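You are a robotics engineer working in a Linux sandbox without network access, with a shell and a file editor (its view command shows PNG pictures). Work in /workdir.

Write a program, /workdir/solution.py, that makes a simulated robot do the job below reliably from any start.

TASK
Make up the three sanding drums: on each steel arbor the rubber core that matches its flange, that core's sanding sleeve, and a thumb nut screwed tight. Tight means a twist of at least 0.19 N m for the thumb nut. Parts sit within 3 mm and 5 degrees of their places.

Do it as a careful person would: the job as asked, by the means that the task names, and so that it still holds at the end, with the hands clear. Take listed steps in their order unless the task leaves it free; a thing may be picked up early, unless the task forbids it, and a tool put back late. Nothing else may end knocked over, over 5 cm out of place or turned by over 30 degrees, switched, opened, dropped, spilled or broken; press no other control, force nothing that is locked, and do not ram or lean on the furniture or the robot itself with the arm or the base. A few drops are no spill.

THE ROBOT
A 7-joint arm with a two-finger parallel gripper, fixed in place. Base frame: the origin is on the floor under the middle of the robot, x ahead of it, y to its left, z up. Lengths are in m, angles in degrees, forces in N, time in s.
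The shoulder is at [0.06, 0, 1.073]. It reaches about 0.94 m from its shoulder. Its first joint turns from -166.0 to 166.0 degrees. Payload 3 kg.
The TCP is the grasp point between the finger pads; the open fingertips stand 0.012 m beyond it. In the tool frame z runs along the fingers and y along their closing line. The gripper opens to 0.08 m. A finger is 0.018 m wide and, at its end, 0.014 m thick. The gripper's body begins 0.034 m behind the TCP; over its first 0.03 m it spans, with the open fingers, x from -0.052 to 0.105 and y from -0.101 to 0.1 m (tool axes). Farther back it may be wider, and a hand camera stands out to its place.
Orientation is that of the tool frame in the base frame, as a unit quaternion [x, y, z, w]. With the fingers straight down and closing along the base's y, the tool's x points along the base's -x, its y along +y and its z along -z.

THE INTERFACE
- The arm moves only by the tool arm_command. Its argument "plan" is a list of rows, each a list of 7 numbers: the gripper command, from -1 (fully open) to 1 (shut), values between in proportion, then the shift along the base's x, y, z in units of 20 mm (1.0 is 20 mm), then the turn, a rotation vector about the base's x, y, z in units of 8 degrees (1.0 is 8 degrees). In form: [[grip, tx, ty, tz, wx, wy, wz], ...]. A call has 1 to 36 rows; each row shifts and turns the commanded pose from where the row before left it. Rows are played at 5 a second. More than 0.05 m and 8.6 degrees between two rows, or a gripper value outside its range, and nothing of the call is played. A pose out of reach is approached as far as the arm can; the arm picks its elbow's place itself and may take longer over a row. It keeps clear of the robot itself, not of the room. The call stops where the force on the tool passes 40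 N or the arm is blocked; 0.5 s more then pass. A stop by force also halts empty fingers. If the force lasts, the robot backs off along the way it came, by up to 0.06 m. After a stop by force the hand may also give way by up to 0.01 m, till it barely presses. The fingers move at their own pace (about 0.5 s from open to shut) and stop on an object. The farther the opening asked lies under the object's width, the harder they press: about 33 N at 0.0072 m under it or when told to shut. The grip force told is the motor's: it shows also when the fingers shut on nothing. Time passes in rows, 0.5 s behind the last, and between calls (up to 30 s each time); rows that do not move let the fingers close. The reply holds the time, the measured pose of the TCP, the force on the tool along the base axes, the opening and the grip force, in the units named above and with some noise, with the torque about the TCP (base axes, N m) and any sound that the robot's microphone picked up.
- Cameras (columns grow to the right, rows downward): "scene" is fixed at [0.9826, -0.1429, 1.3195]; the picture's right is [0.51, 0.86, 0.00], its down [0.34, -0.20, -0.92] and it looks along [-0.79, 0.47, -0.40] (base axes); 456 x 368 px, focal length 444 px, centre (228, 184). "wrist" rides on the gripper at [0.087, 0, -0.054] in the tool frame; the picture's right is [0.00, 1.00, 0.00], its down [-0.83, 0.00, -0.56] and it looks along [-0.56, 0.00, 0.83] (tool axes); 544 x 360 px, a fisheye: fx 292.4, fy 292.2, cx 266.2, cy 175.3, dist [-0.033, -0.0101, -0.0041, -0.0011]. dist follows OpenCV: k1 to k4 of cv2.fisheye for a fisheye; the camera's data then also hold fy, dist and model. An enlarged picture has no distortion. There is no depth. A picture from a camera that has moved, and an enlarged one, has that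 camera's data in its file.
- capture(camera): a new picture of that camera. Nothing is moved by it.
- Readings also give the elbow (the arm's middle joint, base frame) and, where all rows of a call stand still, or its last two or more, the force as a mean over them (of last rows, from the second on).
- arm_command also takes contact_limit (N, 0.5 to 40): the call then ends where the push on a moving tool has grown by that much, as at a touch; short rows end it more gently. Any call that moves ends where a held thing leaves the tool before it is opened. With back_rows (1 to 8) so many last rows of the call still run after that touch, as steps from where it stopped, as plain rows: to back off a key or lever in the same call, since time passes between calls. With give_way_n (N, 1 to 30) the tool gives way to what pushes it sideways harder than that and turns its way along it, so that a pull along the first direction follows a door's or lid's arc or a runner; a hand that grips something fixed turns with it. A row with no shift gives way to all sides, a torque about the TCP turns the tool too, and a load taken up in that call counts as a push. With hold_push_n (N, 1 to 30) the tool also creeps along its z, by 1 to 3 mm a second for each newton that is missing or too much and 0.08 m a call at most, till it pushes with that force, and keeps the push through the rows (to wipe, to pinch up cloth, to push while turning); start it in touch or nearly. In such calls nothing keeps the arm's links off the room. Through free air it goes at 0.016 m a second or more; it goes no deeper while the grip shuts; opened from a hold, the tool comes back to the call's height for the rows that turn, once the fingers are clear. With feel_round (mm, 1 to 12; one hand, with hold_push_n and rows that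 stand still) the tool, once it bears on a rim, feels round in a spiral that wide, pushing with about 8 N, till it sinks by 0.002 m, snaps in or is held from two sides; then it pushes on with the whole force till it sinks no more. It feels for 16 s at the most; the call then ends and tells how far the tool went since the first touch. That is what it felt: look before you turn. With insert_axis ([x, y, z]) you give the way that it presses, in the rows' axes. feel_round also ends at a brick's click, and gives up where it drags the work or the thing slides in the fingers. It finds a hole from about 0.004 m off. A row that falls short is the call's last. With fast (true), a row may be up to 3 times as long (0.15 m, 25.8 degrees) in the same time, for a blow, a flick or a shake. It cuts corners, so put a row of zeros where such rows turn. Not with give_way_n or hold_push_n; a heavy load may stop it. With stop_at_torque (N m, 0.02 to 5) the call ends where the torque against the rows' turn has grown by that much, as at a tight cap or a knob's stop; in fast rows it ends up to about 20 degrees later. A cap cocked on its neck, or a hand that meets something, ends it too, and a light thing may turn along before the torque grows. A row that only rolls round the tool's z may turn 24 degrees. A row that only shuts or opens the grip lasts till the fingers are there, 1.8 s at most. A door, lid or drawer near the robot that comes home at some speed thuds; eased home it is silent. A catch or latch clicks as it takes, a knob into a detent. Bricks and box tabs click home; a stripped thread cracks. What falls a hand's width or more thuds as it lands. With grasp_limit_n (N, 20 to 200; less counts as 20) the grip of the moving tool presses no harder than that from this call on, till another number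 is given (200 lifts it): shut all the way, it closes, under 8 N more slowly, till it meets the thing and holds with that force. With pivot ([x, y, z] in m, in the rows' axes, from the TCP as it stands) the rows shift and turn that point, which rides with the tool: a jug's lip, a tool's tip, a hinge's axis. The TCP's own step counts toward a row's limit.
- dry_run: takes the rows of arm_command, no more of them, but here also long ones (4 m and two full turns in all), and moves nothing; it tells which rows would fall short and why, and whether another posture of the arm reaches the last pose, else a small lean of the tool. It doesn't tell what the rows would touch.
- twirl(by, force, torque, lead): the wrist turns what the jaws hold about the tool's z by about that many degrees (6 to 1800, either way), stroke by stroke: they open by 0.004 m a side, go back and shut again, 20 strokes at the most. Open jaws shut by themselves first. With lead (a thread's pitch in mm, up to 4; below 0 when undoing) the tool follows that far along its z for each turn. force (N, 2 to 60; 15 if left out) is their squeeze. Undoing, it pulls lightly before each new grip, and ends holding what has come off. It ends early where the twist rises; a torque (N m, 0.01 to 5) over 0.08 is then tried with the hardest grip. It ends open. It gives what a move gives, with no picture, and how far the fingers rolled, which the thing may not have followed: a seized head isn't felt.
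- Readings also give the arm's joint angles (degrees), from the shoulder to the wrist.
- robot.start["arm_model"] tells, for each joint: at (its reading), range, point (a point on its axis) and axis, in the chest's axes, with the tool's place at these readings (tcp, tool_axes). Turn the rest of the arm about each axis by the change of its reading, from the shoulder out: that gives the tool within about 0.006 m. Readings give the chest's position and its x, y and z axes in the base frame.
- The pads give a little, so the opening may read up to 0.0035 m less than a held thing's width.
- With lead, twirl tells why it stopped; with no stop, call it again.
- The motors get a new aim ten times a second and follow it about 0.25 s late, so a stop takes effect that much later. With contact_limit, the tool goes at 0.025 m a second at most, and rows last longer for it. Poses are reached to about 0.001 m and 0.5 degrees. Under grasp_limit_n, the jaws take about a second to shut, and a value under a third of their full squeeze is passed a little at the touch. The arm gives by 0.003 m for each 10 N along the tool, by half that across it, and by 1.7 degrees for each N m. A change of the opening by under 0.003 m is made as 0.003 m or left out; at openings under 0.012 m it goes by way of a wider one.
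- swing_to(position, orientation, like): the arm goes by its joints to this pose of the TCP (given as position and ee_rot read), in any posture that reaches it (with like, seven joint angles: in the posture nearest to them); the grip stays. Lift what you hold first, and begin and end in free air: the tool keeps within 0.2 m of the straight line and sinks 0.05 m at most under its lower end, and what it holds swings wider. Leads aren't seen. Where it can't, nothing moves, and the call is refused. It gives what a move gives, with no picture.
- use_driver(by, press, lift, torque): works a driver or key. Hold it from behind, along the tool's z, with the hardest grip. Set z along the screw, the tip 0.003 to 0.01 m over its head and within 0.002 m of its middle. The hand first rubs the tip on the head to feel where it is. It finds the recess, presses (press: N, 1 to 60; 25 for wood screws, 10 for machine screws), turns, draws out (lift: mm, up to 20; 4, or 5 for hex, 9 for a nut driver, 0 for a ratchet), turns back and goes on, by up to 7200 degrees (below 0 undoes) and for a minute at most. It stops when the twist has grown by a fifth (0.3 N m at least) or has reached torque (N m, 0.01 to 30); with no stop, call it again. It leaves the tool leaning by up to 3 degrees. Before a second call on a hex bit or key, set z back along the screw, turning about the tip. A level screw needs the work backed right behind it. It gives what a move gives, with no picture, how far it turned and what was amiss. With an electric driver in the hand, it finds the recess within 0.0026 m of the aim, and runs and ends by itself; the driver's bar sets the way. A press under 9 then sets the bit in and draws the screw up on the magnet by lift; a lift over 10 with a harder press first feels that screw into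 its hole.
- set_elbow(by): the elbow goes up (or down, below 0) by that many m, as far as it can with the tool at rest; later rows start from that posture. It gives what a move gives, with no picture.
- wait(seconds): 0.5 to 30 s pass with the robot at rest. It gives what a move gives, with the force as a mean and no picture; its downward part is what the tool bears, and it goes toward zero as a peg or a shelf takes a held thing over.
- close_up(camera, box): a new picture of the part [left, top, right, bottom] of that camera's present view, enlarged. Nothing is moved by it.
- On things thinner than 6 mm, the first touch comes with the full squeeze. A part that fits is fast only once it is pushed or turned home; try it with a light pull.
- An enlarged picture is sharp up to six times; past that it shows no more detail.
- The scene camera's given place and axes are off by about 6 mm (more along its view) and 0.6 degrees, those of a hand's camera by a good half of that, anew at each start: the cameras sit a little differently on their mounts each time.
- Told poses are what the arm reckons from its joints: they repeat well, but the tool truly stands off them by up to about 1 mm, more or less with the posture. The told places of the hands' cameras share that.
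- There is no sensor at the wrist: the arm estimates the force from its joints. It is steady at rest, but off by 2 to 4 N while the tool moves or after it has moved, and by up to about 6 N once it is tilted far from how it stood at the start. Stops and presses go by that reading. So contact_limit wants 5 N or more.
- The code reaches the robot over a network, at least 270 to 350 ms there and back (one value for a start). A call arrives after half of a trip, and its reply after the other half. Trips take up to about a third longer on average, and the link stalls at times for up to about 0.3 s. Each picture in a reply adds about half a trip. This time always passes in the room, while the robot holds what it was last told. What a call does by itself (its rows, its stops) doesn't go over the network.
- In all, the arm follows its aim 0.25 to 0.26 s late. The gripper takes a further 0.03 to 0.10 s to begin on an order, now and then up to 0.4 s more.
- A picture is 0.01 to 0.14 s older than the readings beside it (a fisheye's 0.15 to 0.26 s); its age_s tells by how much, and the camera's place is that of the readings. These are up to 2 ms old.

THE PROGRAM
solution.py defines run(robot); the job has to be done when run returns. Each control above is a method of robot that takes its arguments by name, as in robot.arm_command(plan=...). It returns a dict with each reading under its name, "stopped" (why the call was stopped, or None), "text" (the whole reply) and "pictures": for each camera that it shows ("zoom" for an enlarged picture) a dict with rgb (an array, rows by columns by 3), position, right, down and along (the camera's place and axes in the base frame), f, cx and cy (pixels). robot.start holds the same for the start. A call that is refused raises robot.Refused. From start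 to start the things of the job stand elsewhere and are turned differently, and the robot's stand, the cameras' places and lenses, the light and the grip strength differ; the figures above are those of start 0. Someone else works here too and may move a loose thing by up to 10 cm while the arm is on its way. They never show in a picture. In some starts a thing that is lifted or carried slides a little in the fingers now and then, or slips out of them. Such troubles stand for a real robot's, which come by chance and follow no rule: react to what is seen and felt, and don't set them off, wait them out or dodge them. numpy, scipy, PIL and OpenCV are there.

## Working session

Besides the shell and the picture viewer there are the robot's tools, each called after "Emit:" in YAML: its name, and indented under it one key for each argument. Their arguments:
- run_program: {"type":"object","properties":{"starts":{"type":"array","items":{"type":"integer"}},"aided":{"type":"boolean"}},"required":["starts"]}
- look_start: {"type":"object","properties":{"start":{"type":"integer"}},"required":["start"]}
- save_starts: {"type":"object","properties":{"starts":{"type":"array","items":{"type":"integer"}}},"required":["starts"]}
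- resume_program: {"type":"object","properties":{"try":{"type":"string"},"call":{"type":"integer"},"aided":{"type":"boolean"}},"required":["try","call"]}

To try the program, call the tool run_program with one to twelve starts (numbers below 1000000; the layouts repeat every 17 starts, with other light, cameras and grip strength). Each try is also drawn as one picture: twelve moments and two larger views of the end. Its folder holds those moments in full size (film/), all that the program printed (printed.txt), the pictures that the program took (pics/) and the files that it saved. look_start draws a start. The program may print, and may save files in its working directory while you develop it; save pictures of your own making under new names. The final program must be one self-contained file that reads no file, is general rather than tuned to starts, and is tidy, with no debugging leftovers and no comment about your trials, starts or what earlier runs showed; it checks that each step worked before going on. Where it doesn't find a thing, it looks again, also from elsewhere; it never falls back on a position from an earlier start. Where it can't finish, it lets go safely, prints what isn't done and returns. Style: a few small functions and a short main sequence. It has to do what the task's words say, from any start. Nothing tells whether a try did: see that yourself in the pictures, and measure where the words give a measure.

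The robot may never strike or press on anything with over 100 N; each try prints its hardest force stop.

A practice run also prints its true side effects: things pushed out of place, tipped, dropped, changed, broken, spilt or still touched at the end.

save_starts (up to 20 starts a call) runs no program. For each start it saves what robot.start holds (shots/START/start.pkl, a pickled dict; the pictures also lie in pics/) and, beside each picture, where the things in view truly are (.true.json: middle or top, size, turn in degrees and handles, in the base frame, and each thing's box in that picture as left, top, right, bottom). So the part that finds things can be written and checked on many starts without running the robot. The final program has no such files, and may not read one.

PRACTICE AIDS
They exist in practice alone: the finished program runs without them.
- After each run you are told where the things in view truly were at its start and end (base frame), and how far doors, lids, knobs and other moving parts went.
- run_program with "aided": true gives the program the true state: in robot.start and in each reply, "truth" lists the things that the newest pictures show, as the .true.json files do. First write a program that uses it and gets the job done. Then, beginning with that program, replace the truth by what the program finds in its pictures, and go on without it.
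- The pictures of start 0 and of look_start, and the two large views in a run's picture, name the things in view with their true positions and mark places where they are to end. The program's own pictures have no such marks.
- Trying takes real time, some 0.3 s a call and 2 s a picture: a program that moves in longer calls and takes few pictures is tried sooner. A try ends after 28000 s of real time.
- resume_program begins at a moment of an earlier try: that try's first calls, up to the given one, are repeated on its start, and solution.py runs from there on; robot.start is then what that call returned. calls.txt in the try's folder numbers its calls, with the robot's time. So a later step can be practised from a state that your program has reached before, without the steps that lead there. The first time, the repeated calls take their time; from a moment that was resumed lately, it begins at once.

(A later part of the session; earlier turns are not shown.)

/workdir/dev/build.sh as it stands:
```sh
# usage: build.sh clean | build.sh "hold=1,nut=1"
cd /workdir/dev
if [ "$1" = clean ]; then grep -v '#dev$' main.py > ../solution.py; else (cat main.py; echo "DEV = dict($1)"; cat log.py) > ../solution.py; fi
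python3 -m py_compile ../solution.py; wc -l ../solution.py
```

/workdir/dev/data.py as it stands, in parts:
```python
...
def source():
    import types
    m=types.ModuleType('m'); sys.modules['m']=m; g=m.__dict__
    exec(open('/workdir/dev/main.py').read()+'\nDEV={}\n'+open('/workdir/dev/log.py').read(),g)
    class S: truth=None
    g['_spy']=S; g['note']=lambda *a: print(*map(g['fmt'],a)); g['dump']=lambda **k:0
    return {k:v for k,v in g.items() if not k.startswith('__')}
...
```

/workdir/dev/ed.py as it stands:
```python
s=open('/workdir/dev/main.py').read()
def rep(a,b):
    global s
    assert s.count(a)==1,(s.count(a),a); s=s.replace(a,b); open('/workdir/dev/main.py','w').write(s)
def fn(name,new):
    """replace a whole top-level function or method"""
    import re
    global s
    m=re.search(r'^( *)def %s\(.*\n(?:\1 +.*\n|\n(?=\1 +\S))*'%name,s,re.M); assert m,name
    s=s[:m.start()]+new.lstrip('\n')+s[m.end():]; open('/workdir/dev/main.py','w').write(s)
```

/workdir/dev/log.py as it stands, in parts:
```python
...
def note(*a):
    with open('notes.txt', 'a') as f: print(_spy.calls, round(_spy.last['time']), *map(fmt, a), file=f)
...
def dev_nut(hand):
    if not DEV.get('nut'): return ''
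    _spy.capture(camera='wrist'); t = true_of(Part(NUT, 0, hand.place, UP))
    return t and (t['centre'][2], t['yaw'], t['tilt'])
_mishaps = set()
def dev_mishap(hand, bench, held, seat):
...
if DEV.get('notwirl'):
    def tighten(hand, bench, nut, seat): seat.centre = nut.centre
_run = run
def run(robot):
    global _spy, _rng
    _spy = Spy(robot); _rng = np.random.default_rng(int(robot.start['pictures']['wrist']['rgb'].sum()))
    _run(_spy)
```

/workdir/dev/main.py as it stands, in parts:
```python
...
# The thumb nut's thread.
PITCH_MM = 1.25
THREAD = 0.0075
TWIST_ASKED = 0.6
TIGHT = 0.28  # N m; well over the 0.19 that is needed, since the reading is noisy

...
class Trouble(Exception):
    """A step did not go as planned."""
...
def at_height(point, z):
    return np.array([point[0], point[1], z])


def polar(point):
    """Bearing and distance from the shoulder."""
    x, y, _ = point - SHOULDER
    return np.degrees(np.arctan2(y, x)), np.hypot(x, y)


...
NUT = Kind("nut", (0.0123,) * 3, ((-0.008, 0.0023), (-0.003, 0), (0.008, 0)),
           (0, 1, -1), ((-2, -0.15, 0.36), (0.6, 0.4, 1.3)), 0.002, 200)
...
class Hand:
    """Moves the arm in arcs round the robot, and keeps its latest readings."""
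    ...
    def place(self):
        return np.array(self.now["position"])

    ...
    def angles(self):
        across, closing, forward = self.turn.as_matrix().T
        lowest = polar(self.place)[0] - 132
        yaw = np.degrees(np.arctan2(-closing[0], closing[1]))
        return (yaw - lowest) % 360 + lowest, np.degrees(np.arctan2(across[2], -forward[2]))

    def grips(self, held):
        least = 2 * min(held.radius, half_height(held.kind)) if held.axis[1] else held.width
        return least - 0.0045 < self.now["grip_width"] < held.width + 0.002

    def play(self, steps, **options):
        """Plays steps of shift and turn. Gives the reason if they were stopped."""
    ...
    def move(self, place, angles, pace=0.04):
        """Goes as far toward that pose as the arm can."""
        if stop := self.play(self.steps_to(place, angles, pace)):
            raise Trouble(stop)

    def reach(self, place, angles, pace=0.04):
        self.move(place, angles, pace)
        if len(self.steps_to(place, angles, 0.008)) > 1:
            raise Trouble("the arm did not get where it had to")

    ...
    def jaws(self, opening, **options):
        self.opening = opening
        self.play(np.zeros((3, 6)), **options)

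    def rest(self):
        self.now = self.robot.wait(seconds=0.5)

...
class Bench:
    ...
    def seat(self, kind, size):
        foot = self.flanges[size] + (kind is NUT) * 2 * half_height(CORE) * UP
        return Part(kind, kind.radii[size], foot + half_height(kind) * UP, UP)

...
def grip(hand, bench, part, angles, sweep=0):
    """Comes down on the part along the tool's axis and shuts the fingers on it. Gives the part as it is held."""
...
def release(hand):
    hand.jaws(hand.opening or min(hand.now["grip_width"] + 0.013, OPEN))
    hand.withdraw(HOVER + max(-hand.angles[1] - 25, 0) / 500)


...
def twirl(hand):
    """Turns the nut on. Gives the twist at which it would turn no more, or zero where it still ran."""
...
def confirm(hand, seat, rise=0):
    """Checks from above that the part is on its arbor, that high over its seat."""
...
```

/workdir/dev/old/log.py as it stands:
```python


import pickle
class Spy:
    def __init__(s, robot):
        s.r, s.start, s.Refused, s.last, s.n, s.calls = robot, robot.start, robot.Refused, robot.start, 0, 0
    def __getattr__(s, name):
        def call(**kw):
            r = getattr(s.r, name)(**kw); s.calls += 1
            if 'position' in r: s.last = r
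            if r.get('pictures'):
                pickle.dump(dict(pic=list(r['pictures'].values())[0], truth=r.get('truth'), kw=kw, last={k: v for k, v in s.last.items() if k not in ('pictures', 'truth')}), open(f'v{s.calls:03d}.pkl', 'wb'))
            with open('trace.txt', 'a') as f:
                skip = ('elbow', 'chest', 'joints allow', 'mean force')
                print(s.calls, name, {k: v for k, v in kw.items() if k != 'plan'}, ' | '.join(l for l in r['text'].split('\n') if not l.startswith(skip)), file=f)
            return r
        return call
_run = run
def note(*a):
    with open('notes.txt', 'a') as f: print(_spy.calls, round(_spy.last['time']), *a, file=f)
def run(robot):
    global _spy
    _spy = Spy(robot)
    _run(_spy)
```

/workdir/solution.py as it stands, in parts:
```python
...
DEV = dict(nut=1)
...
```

Emit:
run_program:
  starts: [0,5,8,10,14,15]
  aided: true

```text
start 0: the program ran to its end; ended at 2191 s after 596 calls; force stops 0; side effects: none; picture: runs/023_start0/film.png
truly, at the start (base frame, m): small drum core middle [0.362, 0.093, 0.885], turned -81.0 degrees; small sanding sleeve middle [0.452, 0.065, 0.884], turned -149.0 degrees; medium drum core middle [0.432, 0.334, 0.885], turned -95.0 degrees; medium sanding sleeve middle [0.446, -0.013, 0.884], turned 64.0 degrees; large drum core middle [0.487, 0.514, 0.885], turned 86.0 degrees; large sanding sleeve middle [0.54, 0.403, 0.884], turned -95.0 degrees; thumb nut middle [0.392, 0.179, 0.868], turned -37.0 degrees; thumb nut middle [0.428, 0.455, 0.868], turned 39.0 degrees; thumb nut middle [0.438, 0.255, 0.868], turned 17.0 degrees
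truly, at the end (base frame, m): small drum core middle [0.514, 0.285, 0.909], turned -45.0 degrees; small sanding sleeve middle [0.514, 0.285, 0.908], turned -123.0 degrees; medium drum core middle [0.514, 0.207, 0.909], turned -120.0 degrees; medium sanding sleeve middle [0.513, 0.207, 0.908], turned 69.0 degrees; large drum core middle [0.514, 0.12, 0.909], turned -62.0 degrees; large sanding sleeve middle [0.515, 0.119, 0.908], turned -151.0 degrees; thumb nut middle [0.514, 0.285, 0.942], turned 12.0 degrees; thumb nut middle [0.514, 0.12, 0.942], turned -22.0 degrees; thumb nut middle [0.514, 0.208, 0.942], turned 23.0 degrees; pencil middle [0.605, 0.18, 0.864], turned -85.0 degrees; pine offcut middle [0.62, 0.35, 0.87], turned -80.0 degrees; sanding disc middle [0.826, 0.14, 0.99], turned to 0.0 degrees (shut 0.0, open 360.0); dowel pin middle [0.72, 0.356, 0.894], turned -90.0 degrees; dowel pin middle [0.708, 0.377, 0.894], turned -90.0 degrees; dowel pin middle [0.732, 0.377, 0.894], turned -90.0 degrees; dowel tin middle [0.72, 0.37, 0.88], turned -90.0 degrees
truly, parts that move: sanding disc turns from 0 (shut) to 360 (open) degrees: 0 at the start, 0 to 0 on the way, 0 at the end; vice jaw slides from 0 (shut) to 80 (open) mm: 0 at the start, 0 to 0 on the way, 0 at the end; sander switch turns from -10 (shut) to 10 (open) degrees: -10 at the start, -10 to -10 on the way, -10 at the end; vice screw bar turns from 0 (shut) to 200 (open) degrees: 0 at the start, 0 to 0 on the way, 0 at the end
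Trouble with a core: the fingers did not close on the core
Trouble with a nut: stopped in row 5: the held thing left the tool; the commanded pose is now the measured one
Trouble with a nut: stopped in row 7: the held thing left the tool; the commanded pose is now the measured one
Trouble with a nut: the nut did not come tight
The small drum is done.
The medium drum is done.
The large drum is done.

start 5: the program ran to its end; ended at 1511 s after 382 calls; force stops 0; side effects: none; picture: runs/023_start5/film.png
truly, at the start (base frame, m): small drum core middle [0.44, 0.119, 0.885], turned -71.0 degrees; small sanding sleeve middle [0.383, 0.128, 0.884], turned 16.0 degrees; medium drum core middle [0.487, 0.398, 0.885], turned 55.0 degrees; medium sanding sleeve middle [0.371, -0.068, 0.884], turned -98.0 degrees; large drum core middle [0.451, 0.232, 0.885], turned 174.0 degrees; large sanding sleeve middle [0.448, -0.064, 0.884], turned 168.0 degrees; thumb nut middle [0.415, 0.065, 0.868], turned 155.0 degrees; thumb nut middle [0.657, 0.351, 0.868], turned -167.0 degrees; thumb nut middle [0.513, -0.027, 0.868], turned 162.0 degrees; pencil middle [0.605, 0.13, 0.864], turned -85.0 degrees; vice jaw middle [0.334, -0.25, 0.93], slid to 0.0 (shut 0.0, open 0.08); vice screw bar middle [0.259, -0.25, 0.906], turned to 0.0 degrees (shut 0.0, open 200.0); pine offcut middle [0.62, 0.3, 0.87], turned -80.0 degrees; open wax tin middle [0.65, -0.1, 0.871], turned -90.0 degrees
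truly, at the end (base frame, m): small drum core middle [0.514, 0.235, 0.909], turned -34.0 degrees; small sanding sleeve middle [0.514, 0.235, 0.908], turned 64.0 degrees; medium drum core middle [0.514, 0.157, 0.909], turned -72.0 degrees; medium sanding sleeve middle [0.514, 0.157, 0.908], turned -5.0 degrees; large drum core middle [0.514, 0.07, 0.909], turned 80.0 degrees; large sanding sleeve middle [0.514, 0.07, 0.908], turned -171.0 degrees; thumb nut middle [0.514, 0.158, 0.942], turned 166.0 degrees; thumb nut middle [0.514, 0.07, 0.942], turned -151.0 degrees; thumb nut middle [0.514, 0.235, 0.942], turned 39.0 degrees; pencil middle [0.605, 0.13, 0.864], turned -85.0 degrees; pine offcut middle [0.62, 0.3, 0.87], turned -80.0 degrees; sanding disc middle [0.826, 0.09, 0.99], turned to 0.0 degrees (shut 0.0, open 360.0); dowel pin middle [0.72, 0.306, 0.894], turned -90.0 degrees; dowel pin middle [0.708, 0.327, 0.894], turned -90.0 degrees; dowel pin middle [0.732, 0.327, 0.894], turned -90.0 degrees; dowel tin middle [0.72, 0.32, 0.88], turned -90.0 degrees
truly, parts that move: vice jaw slides from 0 (shut) to 80 (open) mm: 0 at the start, 0 to 0 on the way, 0 at the end; vice screw bar turns from 0 (shut) to 200 (open) degrees: 0 at the start, 0 to 0 on the way, 0 at the end; sanding disc turns from 0 (shut) to 360 (open) degrees: 0 at the start, 0 to 0 on the way, 0 at the end; sander switch turns from -10 (shut) to 10 (open) degrees: -10 at the start, -10 to -10 on the way, -10 at the end
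Trouble with a core: the fingers did not close on the core
The small drum is done.
The medium drum is done.
The large drum is done.

start 8: the program ran to its end; ended at 1577 s after 324 calls; force stops 0; side effects: none; picture: runs/023_start8/film.png
truly, at the start (base frame, m): small drum core middle [0.372, 0.451, 0.885], turned -152.0 degrees; small sanding sleeve middle [0.489, 0.3, 0.884], turned 87.0 degrees; medium drum core middle [0.551, 0.361, 0.885], turned -77.0 degrees; medium sanding sleeve middle [0.374, 0.122, 0.884], turned -115.0 degrees; large drum core middle [0.28, 0.248, 0.885], turned -45.0 degrees; large sanding sleeve middle [0.404, -0.068, 0.884], turned 97.0 degrees; thumb nut middle [0.414, 0.218, 0.868], turned -21.0 degrees; thumb nut middle [0.406, 0.392, 0.868], turned -58.0 degrees; thumb nut middle [0.497, -0.016, 0.868], turned -119.0 degrees
truly, at the end (base frame, m): small sanding sleeve middle [0.464, 0.235, 0.908], turned 67.0 degrees; medium drum core middle [0.464, 0.158, 0.909], turned -80.0 degrees; medium sanding sleeve middle [0.465, 0.158, 0.908], turned 11.0 degrees; large drum core middle [0.464, 0.07, 0.909], turned -85.0 degrees; large sanding sleeve middle [0.463, 0.07, 0.908], turned 112.0 degrees; thumb nut middle [0.464, 0.07, 0.942], turned 149.0 degrees; thumb nut middle [0.464, 0.158, 0.942], turned -152.0 degrees; thumb nut middle [0.464, 0.235, 0.942], turned 83.0 degrees; pencil middle [0.555, 0.13, 0.864], turned -85.0 degrees; sanding disc middle [0.776, 0.09, 0.99], turned to 0.0 degrees (shut 0.0, open 360.0); pine offcut middle [0.57, 0.3, 0.87], turned -80.0 degrees; dowel pin middle [0.67, 0.306, 0.894], turned -90.0 degrees; dowel pin middle [0.658, 0.327, 0.894], turned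 -90.0 degrees; dowel pin middle [0.682, 0.327, 0.894], turned -90.0 degrees; dowel tin middle [0.67, 0.32, 0.88], turned -90.0 degrees; rough spacer block middle [0.605, 0.435, 0.87], turned 2.0 degrees
truly, parts that move: sanding disc turns from 0 (shut) to 360 (open) degrees: 0 at the start, 0 to 0 on the way, 0 at the end; vice jaw slides from 0 (shut) to 80 (open) mm: 0 at the start, 0 to 0 on the way, 0 at the end; sander switch turns from -10 (shut) to 10 (open) degrees: -10 at the start, -10 to -10 on the way, -10 at the end; vice screw bar turns from 0 (shut) to 200 (open) degrees: 0 at the start, 0 to 0 on the way, 0 at the end
The small drum is done.
The medium drum is done.
The large drum is done.

start 10: the program ran to its end; ended at 2986 s after 618 calls; force stops 0; side effects: none; picture: runs/023_start10/film.png
truly, at the start (base frame, m): small drum core middle [0.142, 0.555, 0.885], turned 156.0 degrees; small sanding sleeve middle [0.312, 0.4, 0.884], turned 4.0 degrees; medium drum core middle [0.015, 0.567, 0.885], turned -136.0 degrees; medium sanding sleeve middle [0.391, 0.434, 0.884], turned -108.0 degrees; large drum core middle [0.087, 0.652, 0.885], turned -122.0 degrees; large sanding sleeve middle [0.182, 0.447, 0.884], turned -127.0 degrees; thumb nut middle [0.23, 0.389, 0.868], turned 168.0 degrees; thumb nut middle [0.036, 0.784, 0.868], turned -16.0 degrees; thumb nut middle [0.276, 0.315, 0.868], turned -137.0 degrees; pencil middle [0.336, 0.591, 0.864], turned -40.0 degrees
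truly, at the end (base frame, m): small sanding sleeve middle [0.197, 0.601, 0.908], turned 25.0 degrees; medium drum core middle [0.251, 0.546, 0.909], turned -156.0 degrees; medium sanding sleeve middle [0.251, 0.546, 0.908], turned -93.0 degrees; large drum core middle [0.314, 0.484, 0.909], turned -128.0 degrees; large sanding sleeve middle [0.313, 0.485, 0.908], turned -82.0 degrees; thumb nut middle [0.197, 0.6, 0.942], turned 101.0 degrees; thumb nut middle [0.252, 0.546, 0.942], turned -152.0 degrees; thumb nut middle [0.314, 0.484, 0.942], turned 168.0 degrees; pencil middle [0.336, 0.591, 0.864], turned -40.0 degrees; pine offcut middle [0.226, 0.721, 0.87], turned -35.0 degrees; open wax tin middle [0.53, 0.46, 0.871], turned -45.0 degrees; sanding disc middle [0.52, 0.718, 0.99], turned to 0.0 degrees (shut 0.0, open 360.0)
truly, parts that move: sanding disc turns from 0 (shut) to 360 (open) degrees: 0 at the start, 0 to 0 on the way, 0 at the end; sander switch turns from -10 (shut) to 10 (open) degrees: -10 at the start, -10 to -10 on the way, -10 at the end; vice jaw slides from 0 (shut) to 80 (open) mm: 0 at the start, 0 to 0 on the way, 0 at the end; vice screw bar turns from 0 (shut) to 200 (open) degrees: 0 at the start, 0 to 0 on the way, 0 at the end
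Trouble with a nut: the nut did not come tight
Trouble with a nut: the nut did not come tight
Trouble with a nut: the nut did not come tight
Trouble with a nut: the nut did not come tight
The small drum is done.
The medium drum is done.
The large drum is done.

start 14: the program ran to its end; ended at 7647 s after 1250 calls; force stops 2, the hardest at 40 N; side effects: none; picture: runs/023_start14/film.png
truly, at the start (base frame, m): small drum core middle [0.627, -0.001, 0.885], turned 86.0 degrees; small sanding sleeve middle [0.232, -0.327, 0.884], turned 115.0 degrees; medium drum core middle [0.592, -0.06, 0.885], turned 143.0 degrees; medium sanding sleeve middle [0.304, -0.401, 0.884], turned -106.0 degrees; large drum core middle [0.412, -0.115, 0.885], turned -147.0 degrees; large sanding sleeve middle [0.348, -0.191, 0.884], turned -117.0 degrees; thumb nut middle [0.536, -0.124, 0.868], turned 64.0 degrees; thumb nut middle [0.486, -0.152, 0.868], turned -129.0 degrees; thumb nut middle [0.298, -0.304, 0.868], turned -69.0 degrees
truly, at the end (base frame, m): small drum core middle [0.53, -0.197, 0.909], turned 68.0 degrees; small sanding sleeve middle [0.53, -0.197, 0.908], turned 171.0 degrees; medium drum core middle [0.476, -0.252, 0.909], turned 123.0 degrees; medium sanding sleeve middle [0.476, -0.252, 0.908], turned -75.0 degrees; large drum core middle [0.413, -0.314, 0.909], turned -168.0 degrees; large sanding sleeve middle [0.413, -0.314, 0.908], turned -100.0 degrees; thumb nut middle [0.53, -0.197, 0.942], turned -125.0 degrees; thumb nut middle [0.475, -0.252, 0.942], turned 13.0 degrees; thumb nut middle [0.413, -0.314, 0.942], turned -59.0 degrees; pencil middle [0.52, -0.336, 0.864], turned -130.0 degrees; pine offcut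 middle [0.651, -0.226, 0.87], turned -125.0 degrees; sanding disc middle [0.647, -0.52, 0.99], turned to 0.0 degrees (shut 0.0, open 360.0); dowel pin middle [0.725, -0.293, 0.894], turned -135.0 degrees; dowel pin middle [0.732, -0.269, 0.894], turned -135.0 degrees; dowel pin middle [0.749, -0.287, 0.894], turned -135.0 degrees; dowel tin middle [0.735, -0.283, 0.88], turned -135.0 degrees
truly, parts that move: sanding disc turns from 0 (shut) to 360 (open) degrees: 0 at the start, 0 to 0 on the way, 0 at the end; vice jaw slides from 0 (shut) to 80 (open) mm: 0 at the start, 0 to 0 on the way, 0 at the end; vice screw bar turns from 0 (shut) to 200 (open) degrees: 0 at the start, 0 to 0 on the way, 0 at the end; sander switch turns from -10 (shut) to 10 (open) degrees: -10 at the start, -10 to -10 on the way, -10 at the end
Trouble with a nut: the nut did not come tight
Trouble with a nut: the nut did not come tight
Trouble with a nut: the nut did not come tight
Trouble with a nut: the nut did not come tight
Trouble with a nut: the nut did not come tight
Trouble with a nut: the nut did not come tight
Trouble with a nut: the nut did not come tight
Trouble with a nut: the nut did not come tight
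Trouble with a nut: the nut did not come tight
Trouble with a nut: the nut did not come tight
Trouble with a nut: the nut did not come tight
Trouble with a nut: the nut did not come tight
The small drum is done.
The medium drum is done.
The large drum is done.

start 15: the program ran to its end; ended at 2085 s after 401 calls; force stops 0; side effects: none; picture: runs/023_start15/film.png
truly, at the start (base frame, m): small drum core middle [0.555, 0.219, 0.885], turned 171.0 degrees; small sanding sleeve middle [0.627, 0.041, 0.884], turned 78.0 degrees; medium drum core middle [0.492, 0.399, 0.885], turned 5.0 degrees; medium sanding sleeve middle [0.491, 0.317, 0.884], turned -74.0 degrees; large drum core middle [0.578, 0.421, 0.885], turned -91.0 degrees; large sanding sleeve middle [0.549, 0.142, 0.884], turned 10.0 degrees; thumb nut middle [0.488, 0.459, 0.868], turned -123.0 degrees; thumb nut middle [0.513, 0.511, 0.868], turned 67.0 degrees; thumb nut middle [0.445, 0.155, 0.868], turned 169.0 degrees
truly, at the end (base frame, m): small sanding sleeve middle [0.614, 0.335, 0.908], turned 108.0 degrees; medium drum core middle [0.614, 0.258, 0.909], turned -13.0 degrees; medium sanding sleeve middle [0.615, 0.258, 0.908], turned -29.0 degrees; large drum core middle [0.614, 0.169, 0.909], turned -96.0 degrees; large sanding sleeve middle [0.615, 0.169, 0.908], turned 16.0 degrees; thumb nut middle [0.614, 0.258, 0.942], turned 150.0 degrees; thumb nut middle [0.614, 0.335, 0.942], turned 6.0 degrees; thumb nut middle [0.614, 0.17, 0.942], turned 127.0 degrees; pencil middle [0.705, 0.23, 0.864], turned -85.0 degrees; pine offcut middle [0.72, 0.4, 0.87], turned -80.0 degrees; vice jaw middle [0.434, -0.15, 0.93], slid to 0.0 (shut 0.0, open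 0.08)
truly, parts that move: sanding disc turns from 0 (shut) to 360 (open) degrees: 0 at the start, 0 to 0 on the way, 0 at the end; vice jaw slides from 0 (shut) to 80 (open) mm: 0 at the start, 0 to 0 on the way, 0 at the end; sander switch turns from -10 (shut) to 10 (open) degrees: -10 at the start, -10 to -10 on the way, -10 at the end; vice screw bar turns from 0 (shut) to 200 (open) degrees: 0 at the start, 0 to 0 on the way, 0 at the end
Trouble with a nut: the nut did not come tight
The small drum is done.
The medium drum is done.
The large drum is done.
```

```bash
cd /workdir/runs; cat > ../dev/tw.sh <<'E'
grep 'twirl\|TROUBLE\|confirm.*nut' $1/notes.txt | sed 's/confirm.*/--/; s/it turns too hard, or the strokes slip, at about/HARD/; s/twirl //; s/the twist rose to the torque that was asked/ROSE/' | cut -d' ' -f3- | cut -c1-110 | uniq | head -${2:-60} | tr '\n' ';'; echo
E
for s in 8 5 10; do echo == $s; sh ../dev/tw.sh 023_start$s 60; done; echo == 14; sh ../dev/tw.sh 023_start14 40; grep ' twirl ' 023_start14/trace.txt | sed -n '3,6p' | cut -c1-520
```

```text
== 8
--;1.9 1.09e+03  (0.946, 176.0, 0);-2.4 1.08e+03  (0.942, -176.0, 0);1.8 900  (0.942, 104.0, 0);7.3 842  (0.942, 100.0, 0);8.7 960  (0.942, 100.0, 0);7.2 373 HARD 0.38 N m (0.942, 84.0, 0);8.9 556  (0.942, 82.0, 0);8.5 78 HARD 0.52 N m (0.942, 83.0, 0);--;2.9 1.09e+03  (0.946, -91.0, 0);-1.1 900  (0.943, 86.0, 0);-1.4 426 HARD 0.42 N m (0.942, -123.0, 0);3.4 1.16e+03  (0.942, -147.0, 0);7.3 636  (0.942, -152.0, 0);8.7 156 HARD 0.42 N m (0.942, -152.0, 0);--;2.7 1.13e+03  (0.946, 162.0, 0);-0.7 900  (0.942, -25.0, 0);-0.5 230 HARD 0.47 N m (0.942, 151.0, 0);-0.3 114 HARD 0.47 N m (0.942, 149.0, 0);--;
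== 5
TROUBLE the fingers did not close on the core;--;4.2 1.09e+03  (0.946, 92.0, 0);0.5 890  (0.943, -78.0, 0);-0.8 555 HARD 0.47 N m (0.942, 59.0, 0);0.5 590  (0.942, 59.0, 0);4.9 592  (0.942, 39.0, 0);8 89 HARD 0.56 N m (0.942, 39.0, 0);--;3.2 1.09e+03  (0.946, -157.0, 0);-0.7 890  (0.943, 33.0, 0);0.1 375 HARD 0.55 N m (0.942, 166.0, 0);0.6 344 HARD 0.43 N m (0.942, 166.0, 0);--;2.6 1.09e+03  (0.946, -135.0, 0);0.1 900  (0.943, 44.0, 0);-1.1 374 HARD 0.41 N m (0.942, -143.0, 0);-1.4 144 HARD 0.54 N m (0.942, -151.0, 0);--;
== 10
--;4.7 1.12e+03  (0.946, 171.0, 0);1 1.06e+03  (0.942, -167.0, 0);1.3 261 the twist at the wrist rose to the torque asked for (0.942, 160.0, 0);4.5 614 HARD 0.50 N m (0.942, 101.0, 0);--;4.5 1.09e+03  (0.946, -57.0, 0);1.1 900  (0.943, 123.0, 0);0.2 261 HARD 0.52 N m (0.942, -124.0, 0);6 980  (0.942, -126.0, 0);9.1 900  (0.942, -126.0, 0);8.7 676  (0.942, -129.0, 0);8.7 990  (0.942, -128.0, 0);9.1 900  (0.942, -129.0, 0);10.8 381 the grip shut on nothing (0.942, -136.0, 0);TROUBLE the nut did not come tight;6.9 1.09e+03  (0.942, -136.0, 0);8 841 HARD 0.51 N m (0.942, -138.0, 0);8.9 716  (0.942, -138.0, 0);11.1 0 the jaws are shut, and hold nothing (0.942, -138.0, 0);TROUBLE the nut did not come tight;4.8 1.09e+03  (0.942, -142.0, 0);7.2 890  (0.942, -142.0, 0);8.8 727  (0.942, -144.0, 0);9.1 35 HARD 0.11 N m (0.942, -144.0, 0);9.1 0 the jaws are shut, and hold nothing (0.942, -144.0, 0);TROUBLE the nut did not come tight;4.2 524  (0.942, -144.0, 0);6.9 920  (0.942, -143.0, 0);8.2 482 HARD 0.22 N m (0.942, -152.0, 0);8.4 0 the jaws are shut, and hold nothing (0.942, -152.0, 0);TROUBLE the nut did not come tight;4.7 744 HARD 0.48 N m (0.942, -152.0, 0);5.1 981  (0.942, -152.0, 0);6.5 901  (0.942, -152.0, 0);7.8 209 the twist at the wrist rose to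 the torque asked for (0.942, -152.0, 0);--;3.1 1.09e+03  (0.946, -113.0, 0);-0.3 890  (0.943, 77.0, 0);-1.5 415 HARD 0.39 N m (0.942, 177.0, 0);5.5 1.02e+03  (0.942, 176.0, 0);8.7 600  (0.942, 170.0, 0);8.6 518  (0.942, 169.0, 0);8.3 341 HARD 0.45 N m (0.942, 168.0, 0);--;
== 14
--;5.7 1.09e+03  (0.946, -41.0, 0);2.5 890  (0.943, 143.0, 0);1.7 194 HARD 0.52 N m (0.942, -51.0, 0);2.2 616  (0.942, -75.0, 0);4.7 620  (0.942, -90.0, 0);7.6 900  (0.942, -90.0, 0);8.9 507  (0.942, -89.0, 0);8.4 940  (0.942, -90.0, 0);8.7 720  (0.942, -89.0, 0);TROUBLE the nut did not come tight;8.9 1.06e+03  (0.942, -97.0, 0);9.1 930  (0.942, -96.0, 0);9.5 436  (0.942, -102.0, 0);8.8 499  (0.942, -108.0, 0);11.4 85 the grip shut on nothing (0.942, -104.0, 0);TROUBLE the nut did not come tight;3.8 564 HARD 0.51 N m (0.942, -104.0, 0);8.1 1.04e+03  (0.942, -106.0, 0);6.1 238 HARD 0.22 N m (0.942, -9.0, 0);5.7 0 the jaws are shut, and hold nothing (0.942, 17.0, 0);TROUBLE the nut did not come tight;0 619  (0.942, -80.0, 0);1.3 510 HARD 0.58 N m (0.942, -69.0, 0);1.8 746  (0.942, -73.0, 0);2.3 450  (0.942, -85.0, 0);6 910  (0.942, -84.0, 0);9.3 872  (0.942, -86.0, 0);11 221 the force on the tool passed its limit at 40 N (the readings are from after the stop) (0.942, -87.0, 0);11.2 0 the jaws are shut, and hold nothing (0.942, -87.0, 0);TROUBLE the nut did not come tight;5.1 1.09e+03  (0.942, -94.0, 0);11.4 416 the grip shut on nothing (0.942, -93.0, 0);TROUBLE the nut did not come tight;5.1 730  (0.942, -93.0, 0);8.8 540  (0.942, -92.0, 0);11.2 187 the grip shut on nothing (0.942, -95.0, 0);TROUBLE the nut did not come tight;5.6 1.09e+03  (0.942, -97.0, 0);8 687  (0.942, -105.0, 0);
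228 twirl {'by': 1440, 'force': 15, 'torque': 0.6, 'lead': 1.25} time: 577.1 | position: [0.5295, -0.1976, 0.9527] | ee_rot: [-0.351, 0.936, -0.004, -0.004] | contact_force: [0.5, 0.1, 1.1] | wrist_torque: [0.02, 0.02, -0.02] | grip_width: 0.037 | finger_force: 0.2 | joint angles: [-13.1, 3.0, -9.6, 134.0, -0.2, 43.0, -63.6] | fingers rolled: 194.0 | strokes: 5 | stopped: it turns too hard, or the strokes slip, at about 0.52 N m
230 twirl {'by': 1440, 'force': 15, 'torque': 0.6, 'lead': 1.25} time: 658.1 | position: [0.5295, -0.1975, 0.9532] | ee_rot: [0.294, 0.956, -0.002, 0.003] | contact_force: [0.1, -0.3, 0.7] | wrist_torque: [0.05, -0.05, 0.08] | grip_width: 0.0389 | finger_force: 0.0 | joint angles: [-10.9, 2.9, -11.9, 134.3, 0.6, 42.6, 11.0] | fingers rolled: 616.0 | strokes: 11
232 twirl {'by': 1440, 'force': 15, 'torque': 0.6, 'lead': 1.25} time: 719.2 | position: [0.5298, -0.1966, 0.9557] | ee_rot: [0.839, 0.544, -0.001, 0.005] | contact_force: [0.9, -0.6, 1.0] | wrist_torque: [0.19, 0.12, -0.05] | grip_width: 0.0377 | finger_force: 0.0 | joint angles: [-9.0, 2.6, -13.6, 134.1, 0.3, 43.0, 91.3] | fingers rolled: 620.0 | strokes: 8
234 twirl {'by': 1440, 'force': 15, 'torque': 0.6, 'lead': 1.25} time: 779.5 | position: [0.5293, -0.198, 0.9586] | ee_rot: [0.839, 0.545, -0.002, -0.001] | contact_force: [-0.6, -0.1, -0.1] | wrist_torque: [0.04, -0.12, 0.06] | grip_width: 0.0381 | finger_force: 0.1 | joint angles: [-9.1, 2.6, -13.7, 133.5, 0.6, 44.2, 90.7] | fingers rolled: 900.0 | strokes: 6
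```

```bash
cd /workdir/dev; grep -n twirl ../runs/023_start14/calls.txt | head -3; (grep -v '#dev$' main.py; cat <<'E'
def run(robot):
    hand = Hand.__new__(Hand); hand.robot, hand.now, hand.opening = robot, robot.wait(seconds=0.5), 0.037
    def nut():
        T = [t for t in robot.capture(camera='wrist')['truth'] if 'nut' in t['name']]
        t = min(T, key=lambda t: np.linalg.norm(t['centre'] - hand.place)); return t['yaw']
    def show(tag, n=True): print(tag, round(hand.place[2]*1000, 1), round(hand.angles[0]), hand.now['wrist_torque'][2], nut() if n else '', (hand.now['stopped'] or '')[:70], end='; ')
    b = polar(hand.place)[0]; home = at_height(hand.place, 0.951)
    for stroke in range(3):
        hand.jaws(0.037); hand.move(home, (b + 110, 0)); show('\nopen', False)
        hand.jaws(0, grasp_limit_n=200); show('shut %s' % hand.now['finger_force'])
        for i in range(12):
            hand.play([[0, 0, 0, 0, 0, -3]] * 4); show('')
        hand.rest(); show('rest', False)
    hand.jaws(0.037); hand.move(home, (b + 40, 0)); show('\nopen', False)
    hand.jaws(0); show('shut')
    for i in range(10):
        hand.play([[0, 0, 0, 0, 0, 3]] * 3); show('')
    for limit in (0.2, 0.25, 0.3, 0.35, 0.4, 0.3):
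        hand.jaws(0.037); hand.move(home, (b + 110, 0)); show('\nopen', False)
        hand.jaws(0); show('shut', False)
        hand.play([[0, 0, 0, 0, 0, -4]] * 30, stop_at_torque=limit); show(limit)
        hand.rest(); show('rest', False)
    hand.jaws(0.037)
    for limit in (0.05, 0.1, 0.15, 0.2, 0.25):
        hand.move(home, (b + 110, 0)); show('\nfree', False)
        hand.play([[0, 0, 0, 0, 0, -4]] * 30, stop_at_torque=limit); show(limit)
E
) > ../solution.py
```

```text
224:224 472.4 s twirl
226:226 533.0 s twirl
228:228 577.1 s twirl
```

Emit:
resume_program:
  try: "023_start14"
  call: 226
  aided: true

```text
start 14: the program ran to its end; ended at 787 s after 164 calls; force stops 0; side effects: none; picture: runs/024_start14/film.png
truly, at the start (base frame, m): small drum core middle [0.627, -0.001, 0.885], turned 86.0 degrees; small sanding sleeve middle [0.232, -0.327, 0.884], turned 115.0 degrees; medium drum core middle [0.592, -0.06, 0.885], turned 143.0 degrees; medium sanding sleeve middle [0.304, -0.401, 0.884], turned -106.0 degrees; large drum core middle [0.412, -0.115, 0.885], turned -147.0 degrees; large sanding sleeve middle [0.348, -0.191, 0.884], turned -117.0 degrees; thumb nut middle [0.536, -0.124, 0.868], turned 64.0 degrees; thumb nut middle [0.486, -0.152, 0.868], turned -129.0 degrees; thumb nut middle [0.298, -0.304, 0.868], turned -69.0 degrees
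truly, at the end (base frame, m): small drum core middle [0.53, -0.197, 0.909], turned 65.0 degrees; small sanding sleeve middle [0.53, -0.197, 0.908], turned 171.0 degrees; medium drum core middle [0.475, -0.252, 0.909], turned 122.0 degrees; medium sanding sleeve middle [0.476, -0.252, 0.908], turned -75.0 degrees; large drum core middle [0.413, -0.314, 0.909], turned -167.0 degrees; large sanding sleeve middle [0.413, -0.314, 0.908], turned -100.0 degrees; thumb nut middle [0.53, -0.197, 0.942], turned -49.0 degrees; thumb nut middle [0.486, -0.152, 0.868], turned -129.0 degrees; thumb nut middle [0.298, -0.304, 0.868], turned -69.0 degrees; pine offcut middle [0.651, -0.226, 0.87], turned -125.0 degrees; pencil middle [0.52, -0.336, 0.864], turned -130.0 degrees; dowel pin middle [0.732, -0.269, 0.894], turned -135.0 degrees; dowel pin middle [0.725, -0.293, 0.894], turned -135.0 degrees; dowel tin middle [0.735, -0.283, 0.88], turned -135.0 degrees; dowel pin middle [0.749, -0.287, 0.894], turned -135.0 degrees; rough spacer block middle [0.771, -0.155, 0.87], turned -43.0 degrees
truly, parts that move: sanding disc turns from 0 (shut) to 360 (open) degrees: 0 at the start, 0 to 0 on the way, 0 at the end; vice jaw slides from 0 (shut) to 80 (open) mm: 0 at the start, 0 to 0 on the way, 0 at the end; vice screw bar turns from 0 (shut) to 200 (open) degrees: 0 at the start, 0 to 0 on the way, 0 at the end
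 ;  951.0 15 0.02 71.0 ;  950.9 3 0.04 59.0 ;  950.9 -9 0.04 48.0 ;  950.8 -21 0.12 36.0 ;  950.8 -33 0.02 23.0 ;  950.8 -45 0.09 11.0 ;  950.7 -57 0.08 0.0 ; rest 950.7 -57 0.07  ; 
open 951.1 87 0.05  ; shut 37.2 951.1 88 0.02 -1.0 ;  951.1 75 -0.04 -13.0 ;  951.0 64 0.08 -25.0 ;  951.0 51 0.16 -37.0 ;  951.0 40 0.05 -37.0 ;  951.0 28 0.26 -45.0 ;  951.0 16 0.27 -46.0 ;  951.0 3 0.02 -46.0 ;  951.0 -8 0.34 -46.0 ;  951.0 -20 0.05 -47.0 ;  951.0 -32 0.16 -47.0 ;  951.0 -44 0.06 -47.0 ;  951.0 -56 0.17 -47.0 ; rest 951.0 -57 0.14  ; 
open 951.1 87 0.1  ; shut 36.8 951.2 87 0.12 -47.0 ;  951.2 76 0.36 -48.0 ;  951.1 63 0.12 -48.0 ;  951.1 52 0.35 -49.0 ;  951.0 39 0.17 -52.0 ;  950.9 27 -0.01 -52.0 ;  950.8 16 0.34 -52.0 ;  950.8 4 0.07 -52.0 ;  950.8 -8 0.17 -52.0 ;  950.8 -20 0.15 -53.0 ;  950.8 -33 0.05 -53.0 ;  950.7 -44 0.19 -53.0 ;  950.8 -56 0.23 -54.0 ; rest 950.8 -57 -0.06  ; 
open 951.2 17 0.08  ; shut 951.1 17 0.12 -53.0 ;  951.1 25 -0.34 -53.0 ;  950.9 35 -0.36 -52.0 ;  950.7 44 0.01 -51.0 ;  950.8 53 -0.21 -51.0 ;  950.7 62 -0.41 -49.0 ;  950.8 71 -0.26 -48.0 ;  950.7 80 -0.15 -47.0 ;  950.7 89 -0.3 -47.0 ;  950.7 98 -0.08 -39.0 ;  950.8 107 -0.14 -30.0 ; 
open 951.5 87 0.03  ; shut 951.3 87 0.02  ; 0.2 951.3 77 -0.21 -36.0 stopped in row 3: the torque grew by the amount asked; the commanded p; rest 951.3 78 -0.07  ; 
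open 951.3 87 0.04  ; shut 951.3 87 0.08  ; 0.25 951.3 61 -0.32 -44.0 stopped in row 8: the torque grew by the amount asked; the commanded p; rest 951.3 61 -0.28  ; 
open 951.4 88 0.09  ; shut 951.4 87 0.12  ; 0.3 951.4 25 0.11 -48.0 stopped in row 18: the torque grew by the amount asked; the commanded ; rest 951.3 25 0.28  ; 
open 951.3 87 -0.04  ; shut 951.2 87 0.06  ; 0.35 951.2 85 0.09 -48.0 stopped in row 2: the torque grew by the amount asked; the commanded p; rest 951.1 86 0.1  ; 
open 951.1 87 -0.04  ; shut 951.0 87 -0.02  ; 0.4 950.7 84 0.04 -48.0 stopped in row 3: the torque grew by the amount asked; the commanded p; rest 950.6 84 0.07  ; 
open 951.2 87 -0.04  ; shut 950.7 87 -0.13  ; 0.3 950.7 86 0.05 -49.0 stopped in row 2: the torque grew by the amount asked; the commanded p; rest 950.7 85 0.03  ; 
free 950.7 87 0.08  ; 0.05 951.0 -33 -0.03 -49.0 ; 
free 951.0 88 -0.1  ; 0.1 951.0 81 -0.11 -49.0 stopped in row 3: the torque grew by the amount asked; the commanded p; 
free 951.0 87 -0.06  ; 0.15 950.5 -33 0.11 -49.0 ; 
free 950.8 88 0.02  ; 0.2 950.8 -33 0.05 -49.0 ; 
free 951.1 87 0.05  ; 0.25 950.9 -33 -0.12 -49.0 ;
```

```bash
cd /workdir/dev; python3 - <<'E'
from ed import *
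rep('''PITCH_MM = 1.25
THREAD = 0.0075
TWIST_ASKED = 0.6
TIGHT = 0.28  # N m''','''PITCH = 0.00125
THREAD = 0.0075
TIGHT = 0.33  # N m''')
rep("lowest = polar(self.place)[0] - 132", 'lowest = polar(self.place)[0] - self.now["joint angles"][6] - 180')
fn('twirl', '''
def run_down(hand, depth):
    """Twirls the nut down its thread till half a turn short of that depth, or till the twist rises."""
    left = 360 * depth / PITCH - 180
    while left > 60:
        hand.now = hand.robot.twirl(by=min(round(left), 1440), force=15, torque=TIGHT, lead=1000 * PITCH)
        note("twirl", hand.place[2] * 1000 - 951, hand.now["fingers rolled"], hand.now["stopped"], dev_nut(hand))  #dev
        left -= left if hand.now["stopped"] else max(hand.now["fingers rolled"], 360)
''')
fn('tighten', '''
def tighten(hand, bench, nut, seat):
    """Runs the nut down, and turns it on with the hardest grip till it has withstood the full twist three times."""
    angles = polar(seat.centre)[0] + 90, 0
    held, times_tight = grip(hand, bench, nut, angles), 0
    tcp = at_height(hand.place, seat.centre[2] + held.centre[2])
    run_down(hand, nut.centre[2] - seat.centre[2])
    for _ in range(18):
        hand.jaws(held.opening)
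        hand.reach(tcp, angles)
        hand.jaws(0, grasp_limit_n=NUT.squeeze)
        if not hand.grips(held):
            break
        times_tight += "torque" in (hand.play([[0, 0, 0, 0, 0, -4]] * 36, stop_at_torque=TIGHT) or "")
        note("twirl stroke", hand.now["finger_force"], angles[0] - hand.angles[0], times_tight, dev_nut(hand))  #dev
        if times_tight == 3:
            dev_proof(hand)  #dev
            return release(hand)
    raise Trouble("the nut did not come tight")
''')
E
python3 - <<'E'
s=open('/workdir/dev/log.py').read()
s=s.replace("_mishaps = set()","""def dev_proof(hand):
    if DEV.get('proof'):
        hand.play([[0, 0, 0, 0, 0, -4]] * 15); note('twirl proof', dev_nut(hand))
_mishaps = set()""")
open('/workdir/dev/log.py','w').write(s)
E
sh build.sh "nut=1,proof=1"
```

```text
981 ../solution.py
```

Emit:
run_program:
  starts: [1,6,10,14]
  aided: true

```text
start 1: the program ran to its end; ended at 1322 s after 505 calls; force stops 0; side effects: none; picture: runs/025_start1/film.png
truly, at the start (base frame, m): small drum core middle [0.608, -0.038, 0.885], turned -123.0 degrees; small sanding sleeve middle [0.684, 0.0, 0.884], turned -174.0 degrees; medium drum core middle [0.576, 0.307, 0.885], turned -69.0 degrees; medium sanding sleeve middle [0.524, 0.201, 0.884], turned 105.0 degrees; large drum core middle [0.446, 0.31, 0.885], turned 112.0 degrees; large sanding sleeve middle [0.467, 0.109, 0.884], turned 38.0 degrees; thumb nut middle [0.662, 0.14, 0.868], turned -110.0 degrees; thumb nut middle [0.505, 0.467, 0.868], turned -157.0 degrees; thumb nut middle [0.489, 0.011, 0.868], turned -173.0 degrees; vice jaw middle [0.434, -0.25, 0.93], slid to 0.0 (shut 0.0, open 0.08); vice screw bar middle [0.359,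 -0.25, 0.906], turned to 0.0 degrees (shut 0.0, open 200.0); open wax tin middle [0.75, -0.1, 0.871], turned -90.0 degrees
truly, at the end (base frame, m): small drum core middle [0.614, 0.235, 0.909], turned -95.0 degrees; small sanding sleeve middle [0.614, 0.235, 0.908], turned -100.0 degrees; medium drum core middle [0.614, 0.158, 0.909], turned -85.0 degrees; medium sanding sleeve middle [0.614, 0.158, 0.908], turned 149.0 degrees; large drum core middle [0.614, 0.07, 0.909], turned 83.0 degrees; large sanding sleeve middle [0.614, 0.07, 0.908], turned 54.0 degrees; thumb nut middle [0.614, 0.07, 0.942], turned -105.0 degrees; thumb nut middle [0.614, 0.158, 0.942], turned 132.0 degrees; thumb nut middle [0.614, 0.235, 0.942], turned 179.0 degrees; pencil middle [0.705, 0.13, 0.864], turned -85.0 degrees; pine offcut middle [0.72, 0.3, 0.87], turned -80.0 degrees; sanding disc middle [0.926, 0.09, 0.99], turned to 0.0 degrees (shut 0.0, open 360.0); dowel pin middle [0.82, 0.306, 0.894], turned -90.0 degrees; dowel pin middle [0.808, 0.327, 0.894], turned -90.0 degrees; open wax tin middle [0.75, -0.1, 0.871], turned -90.0 degrees
truly, parts that move: vice jaw slides from 0 (shut) to 80 (open) mm: 0 at the start, 0 to 0 on the way, 0 at the end; vice screw bar turns from 0 (shut) to 200 (open) degrees: 0 at the start, 0 to 0 on the way, 0 at the end; sanding disc turns from 0 (shut) to 360 (open) degrees: 0 at the start, 0 to 0 on the way, 0 at the end; sander switch turns from -10 (shut) to 10 (open) degrees: -10 at the start, -10 to -10 on the way, -10 at the end
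Trouble with a nut: stopped in row 3: the held thing left the tool; the commanded pose is now the measured one
The small drum is done.
The medium drum is done.
The large drum is done.

start 6: the program ran to its end; ended at 1091 s after 381 calls; force stops 0; side effects: none; picture: runs/025_start6/film.png
truly, at the start (base frame, m): small drum core middle [0.543, -0.004, 0.885], turned 13.0 degrees; small sanding sleeve middle [0.465, -0.01, 0.884], turned -19.0 degrees; medium drum core middle [0.46, 0.455, 0.885], turned -139.0 degrees; medium sanding sleeve middle [0.387, -0.055, 0.884], turned -86.0 degrees; large drum core middle [0.417, 0.251, 0.885], turned -94.0 degrees; large sanding sleeve middle [0.443, 0.105, 0.884], turned 136.0 degrees; thumb nut middle [0.546, 0.372, 0.868], turned -44.0 degrees; thumb nut middle [0.474, 0.332, 0.868], turned -37.0 degrees; thumb nut middle [0.383, 0.006, 0.868], turned -30.0 degrees; pine offcut middle [0.62, 0.3, 0.87], turned -80.0 degrees; rough spacer block middle [0.655, 0.435, 0.87], turned 2.0 degrees
truly, at the end (base frame, m): small drum core middle [0.514, 0.235, 0.909], turned 22.0 degrees; small sanding sleeve middle [0.514, 0.235, 0.908], turned 40.0 degrees; medium drum core middle [0.514, 0.158, 0.909], turned -165.0 degrees; medium sanding sleeve middle [0.514, 0.157, 0.908], turned -21.0 degrees; large drum core middle [0.513, 0.07, 0.909], turned -60.0 degrees; large sanding sleeve middle [0.513, 0.07, 0.908], turned 174.0 degrees; thumb nut middle [0.514, 0.07, 0.942], turned -63.0 degrees; thumb nut middle [0.514, 0.158, 0.942], turned -142.0 degrees; thumb nut middle [0.514, 0.235, 0.942], turned -48.0 degrees; pencil middle [0.605, 0.13, 0.864], turned -85.0 degrees;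 pine offcut middle [0.62, 0.3, 0.87], turned -80.0 degrees; sanding disc middle [0.826, 0.09, 0.99], turned to 0.0 degrees (shut 0.0, open 360.0); dowel pin middle [0.72, 0.306, 0.894], turned -90.0 degrees; dowel pin middle [0.708, 0.327, 0.894], turned -90.0 degrees; dowel pin middle [0.732, 0.327, 0.894], turned -90.0 degrees; dowel tin middle [0.72, 0.32, 0.88], turned -90.0 degrees
truly, parts that move: sanding disc turns from 0 (shut) to 360 (open) degrees: 0 at the start, 0 to 0 on the way, 0 at the end; sander switch turns from -10 (shut) to 10 (open) degrees: -10 at the start, -10 to -10 on the way, -10 at the end; vice jaw slides from 0 (shut) to 80 (open) mm: 0 at the start, 0 to 0 on the way, 0 at the end; vice screw bar turns from 0 (shut) to 200 (open) degrees: 0 at the start, 0 to 0 on the way, 0 at the end
The small drum is done.
The medium drum is done.
The large drum is done.

start 10: the program ran to its end; ended at 1099 s after 381 calls; force stops 0; side effects: none; picture: runs/025_start10/film.png
truly, at the start (base frame, m): small drum core middle [0.142, 0.555, 0.885], turned 156.0 degrees; small sanding sleeve middle [0.312, 0.4, 0.884], turned 4.0 degrees; medium drum core middle [0.015, 0.567, 0.885], turned -136.0 degrees; medium sanding sleeve middle [0.391, 0.434, 0.884], turned -108.0 degrees; large drum core middle [0.087, 0.652, 0.885], turned -122.0 degrees; large sanding sleeve middle [0.182, 0.447, 0.884], turned -127.0 degrees; thumb nut middle [0.23, 0.389, 0.868], turned 168.0 degrees; thumb nut middle [0.036, 0.784, 0.868], turned -16.0 degrees; thumb nut middle [0.276, 0.315, 0.868], turned -137.0 degrees; pencil middle [0.336, 0.591, 0.864], turned -40.0 degrees
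truly, at the end (base frame, m): small drum core middle [0.197, 0.6, 0.909], turned 88.0 degrees; small sanding sleeve middle [0.197, 0.6, 0.908], turned 26.0 degrees; medium drum core middle [0.251, 0.545, 0.909], turned -157.0 degrees; medium sanding sleeve middle [0.251, 0.546, 0.908], turned -94.0 degrees; large drum core middle [0.313, 0.484, 0.909], turned -135.0 degrees; large sanding sleeve middle [0.313, 0.484, 0.908], turned -81.0 degrees; thumb nut middle [0.197, 0.6, 0.942], turned 147.0 degrees; thumb nut middle [0.252, 0.546, 0.942], turned -46.0 degrees; thumb nut middle [0.314, 0.484, 0.942], turned 140.0 degrees; pencil middle [0.336, 0.591, 0.864], turned -40.0 degrees; pine offcut middle [0.226, 0.721, 0.87], turned -35.0 degrees; open wax tin middle [0.53, 0.46, 0.871], turned -45.0 degrees; sanding disc middle [0.52, 0.718, 0.99], turned to 0.0 degrees (shut 0.0, open 360.0)
truly, parts that move: sanding disc turns from 0 (shut) to 360 (open) degrees: 0 at the start, 0 to 0 on the way, 0 at the end; sander switch turns from -10 (shut) to 10 (open) degrees: -10 at the start, -10 to -10 on the way, -10 at the end; vice jaw slides from 0 (shut) to 80 (open) mm: 0 at the start, 0 to 0 on the way, 0 at the end; vice screw bar turns from 0 (shut) to 200 (open) degrees: 0 at the start, 0 to 0 on the way, 0 at the end
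The small drum is done.
The medium drum is done.
The large drum is done.

start 14: the program ran to its end; ended at 1192 s after 432 calls; force stops 0; side effects: none; picture: runs/025_start14/film.png
truly, at the start (base frame, m): small drum core middle [0.627, -0.001, 0.885], turned 86.0 degrees; small sanding sleeve middle [0.232, -0.327, 0.884], turned 115.0 degrees; medium drum core middle [0.592, -0.06, 0.885], turned 143.0 degrees; medium sanding sleeve middle [0.304, -0.401, 0.884], turned -106.0 degrees; large drum core middle [0.412, -0.115, 0.885], turned -147.0 degrees; large sanding sleeve middle [0.348, -0.191, 0.884], turned -117.0 degrees; thumb nut middle [0.536, -0.124, 0.868], turned 64.0 degrees; thumb nut middle [0.486, -0.152, 0.868], turned -129.0 degrees; thumb nut middle [0.298, -0.304, 0.868], turned -69.0 degrees
truly, at the end (base frame, m): small drum core middle [0.53, -0.197, 0.909], turned 66.0 degrees; small sanding sleeve middle [0.53, -0.198, 0.908], turned 167.0 degrees; medium drum core middle [0.475, -0.252, 0.909], turned -114.0 degrees; medium sanding sleeve middle [0.474, -0.252, 0.908], turned -76.0 degrees; large drum core middle [0.413, -0.313, 0.909], turned -166.0 degrees; large sanding sleeve middle [0.413, -0.313, 0.908], turned -100.0 degrees; thumb nut middle [0.53, -0.197, 0.942], turned 19.0 degrees; thumb nut middle [0.475, -0.252, 0.942], turned 127.0 degrees; thumb nut middle [0.413, -0.314, 0.942], turned -127.0 degrees; pencil middle [0.52, -0.336, 0.864], turned -130.0 degrees; pine offcut middle [0.651, -0.226, 0.87], turned -125.0 degrees; sanding disc middle [0.647, -0.52, 0.99], turned to 0.0 degrees (shut 0.0, open 360.0); dowel pin middle [0.725, -0.293, 0.894], turned -135.0 degrees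; dowel pin middle [0.732, -0.269, 0.894], turned -135.0 degrees; dowel pin middle [0.749, -0.287, 0.894], turned -135.0 degrees; dowel tin middle [0.735, -0.283, 0.88], turned -135.0 degrees
truly, parts that move: sanding disc turns from 0 (shut) to 360 (open) degrees: 0 at the start, 0 to 0 on the way, 0 at the end; vice jaw slides from 0 (shut) to 80 (open) mm: 0 at the start, 0 to 0 on the way, 0 at the end; vice screw bar turns from 0 (shut) to 200 (open) degrees: 0 at the start, 0 to 0 on the way, 0 at the end; sander switch turns from -10 (shut) to 10 (open) degrees: -10 at the start, -10 to -10 on the way, -10 at the end
Trouble with a core: the fingers did not close on the core
The small drum is done.
The medium drum is done.
The large drum is done.
```

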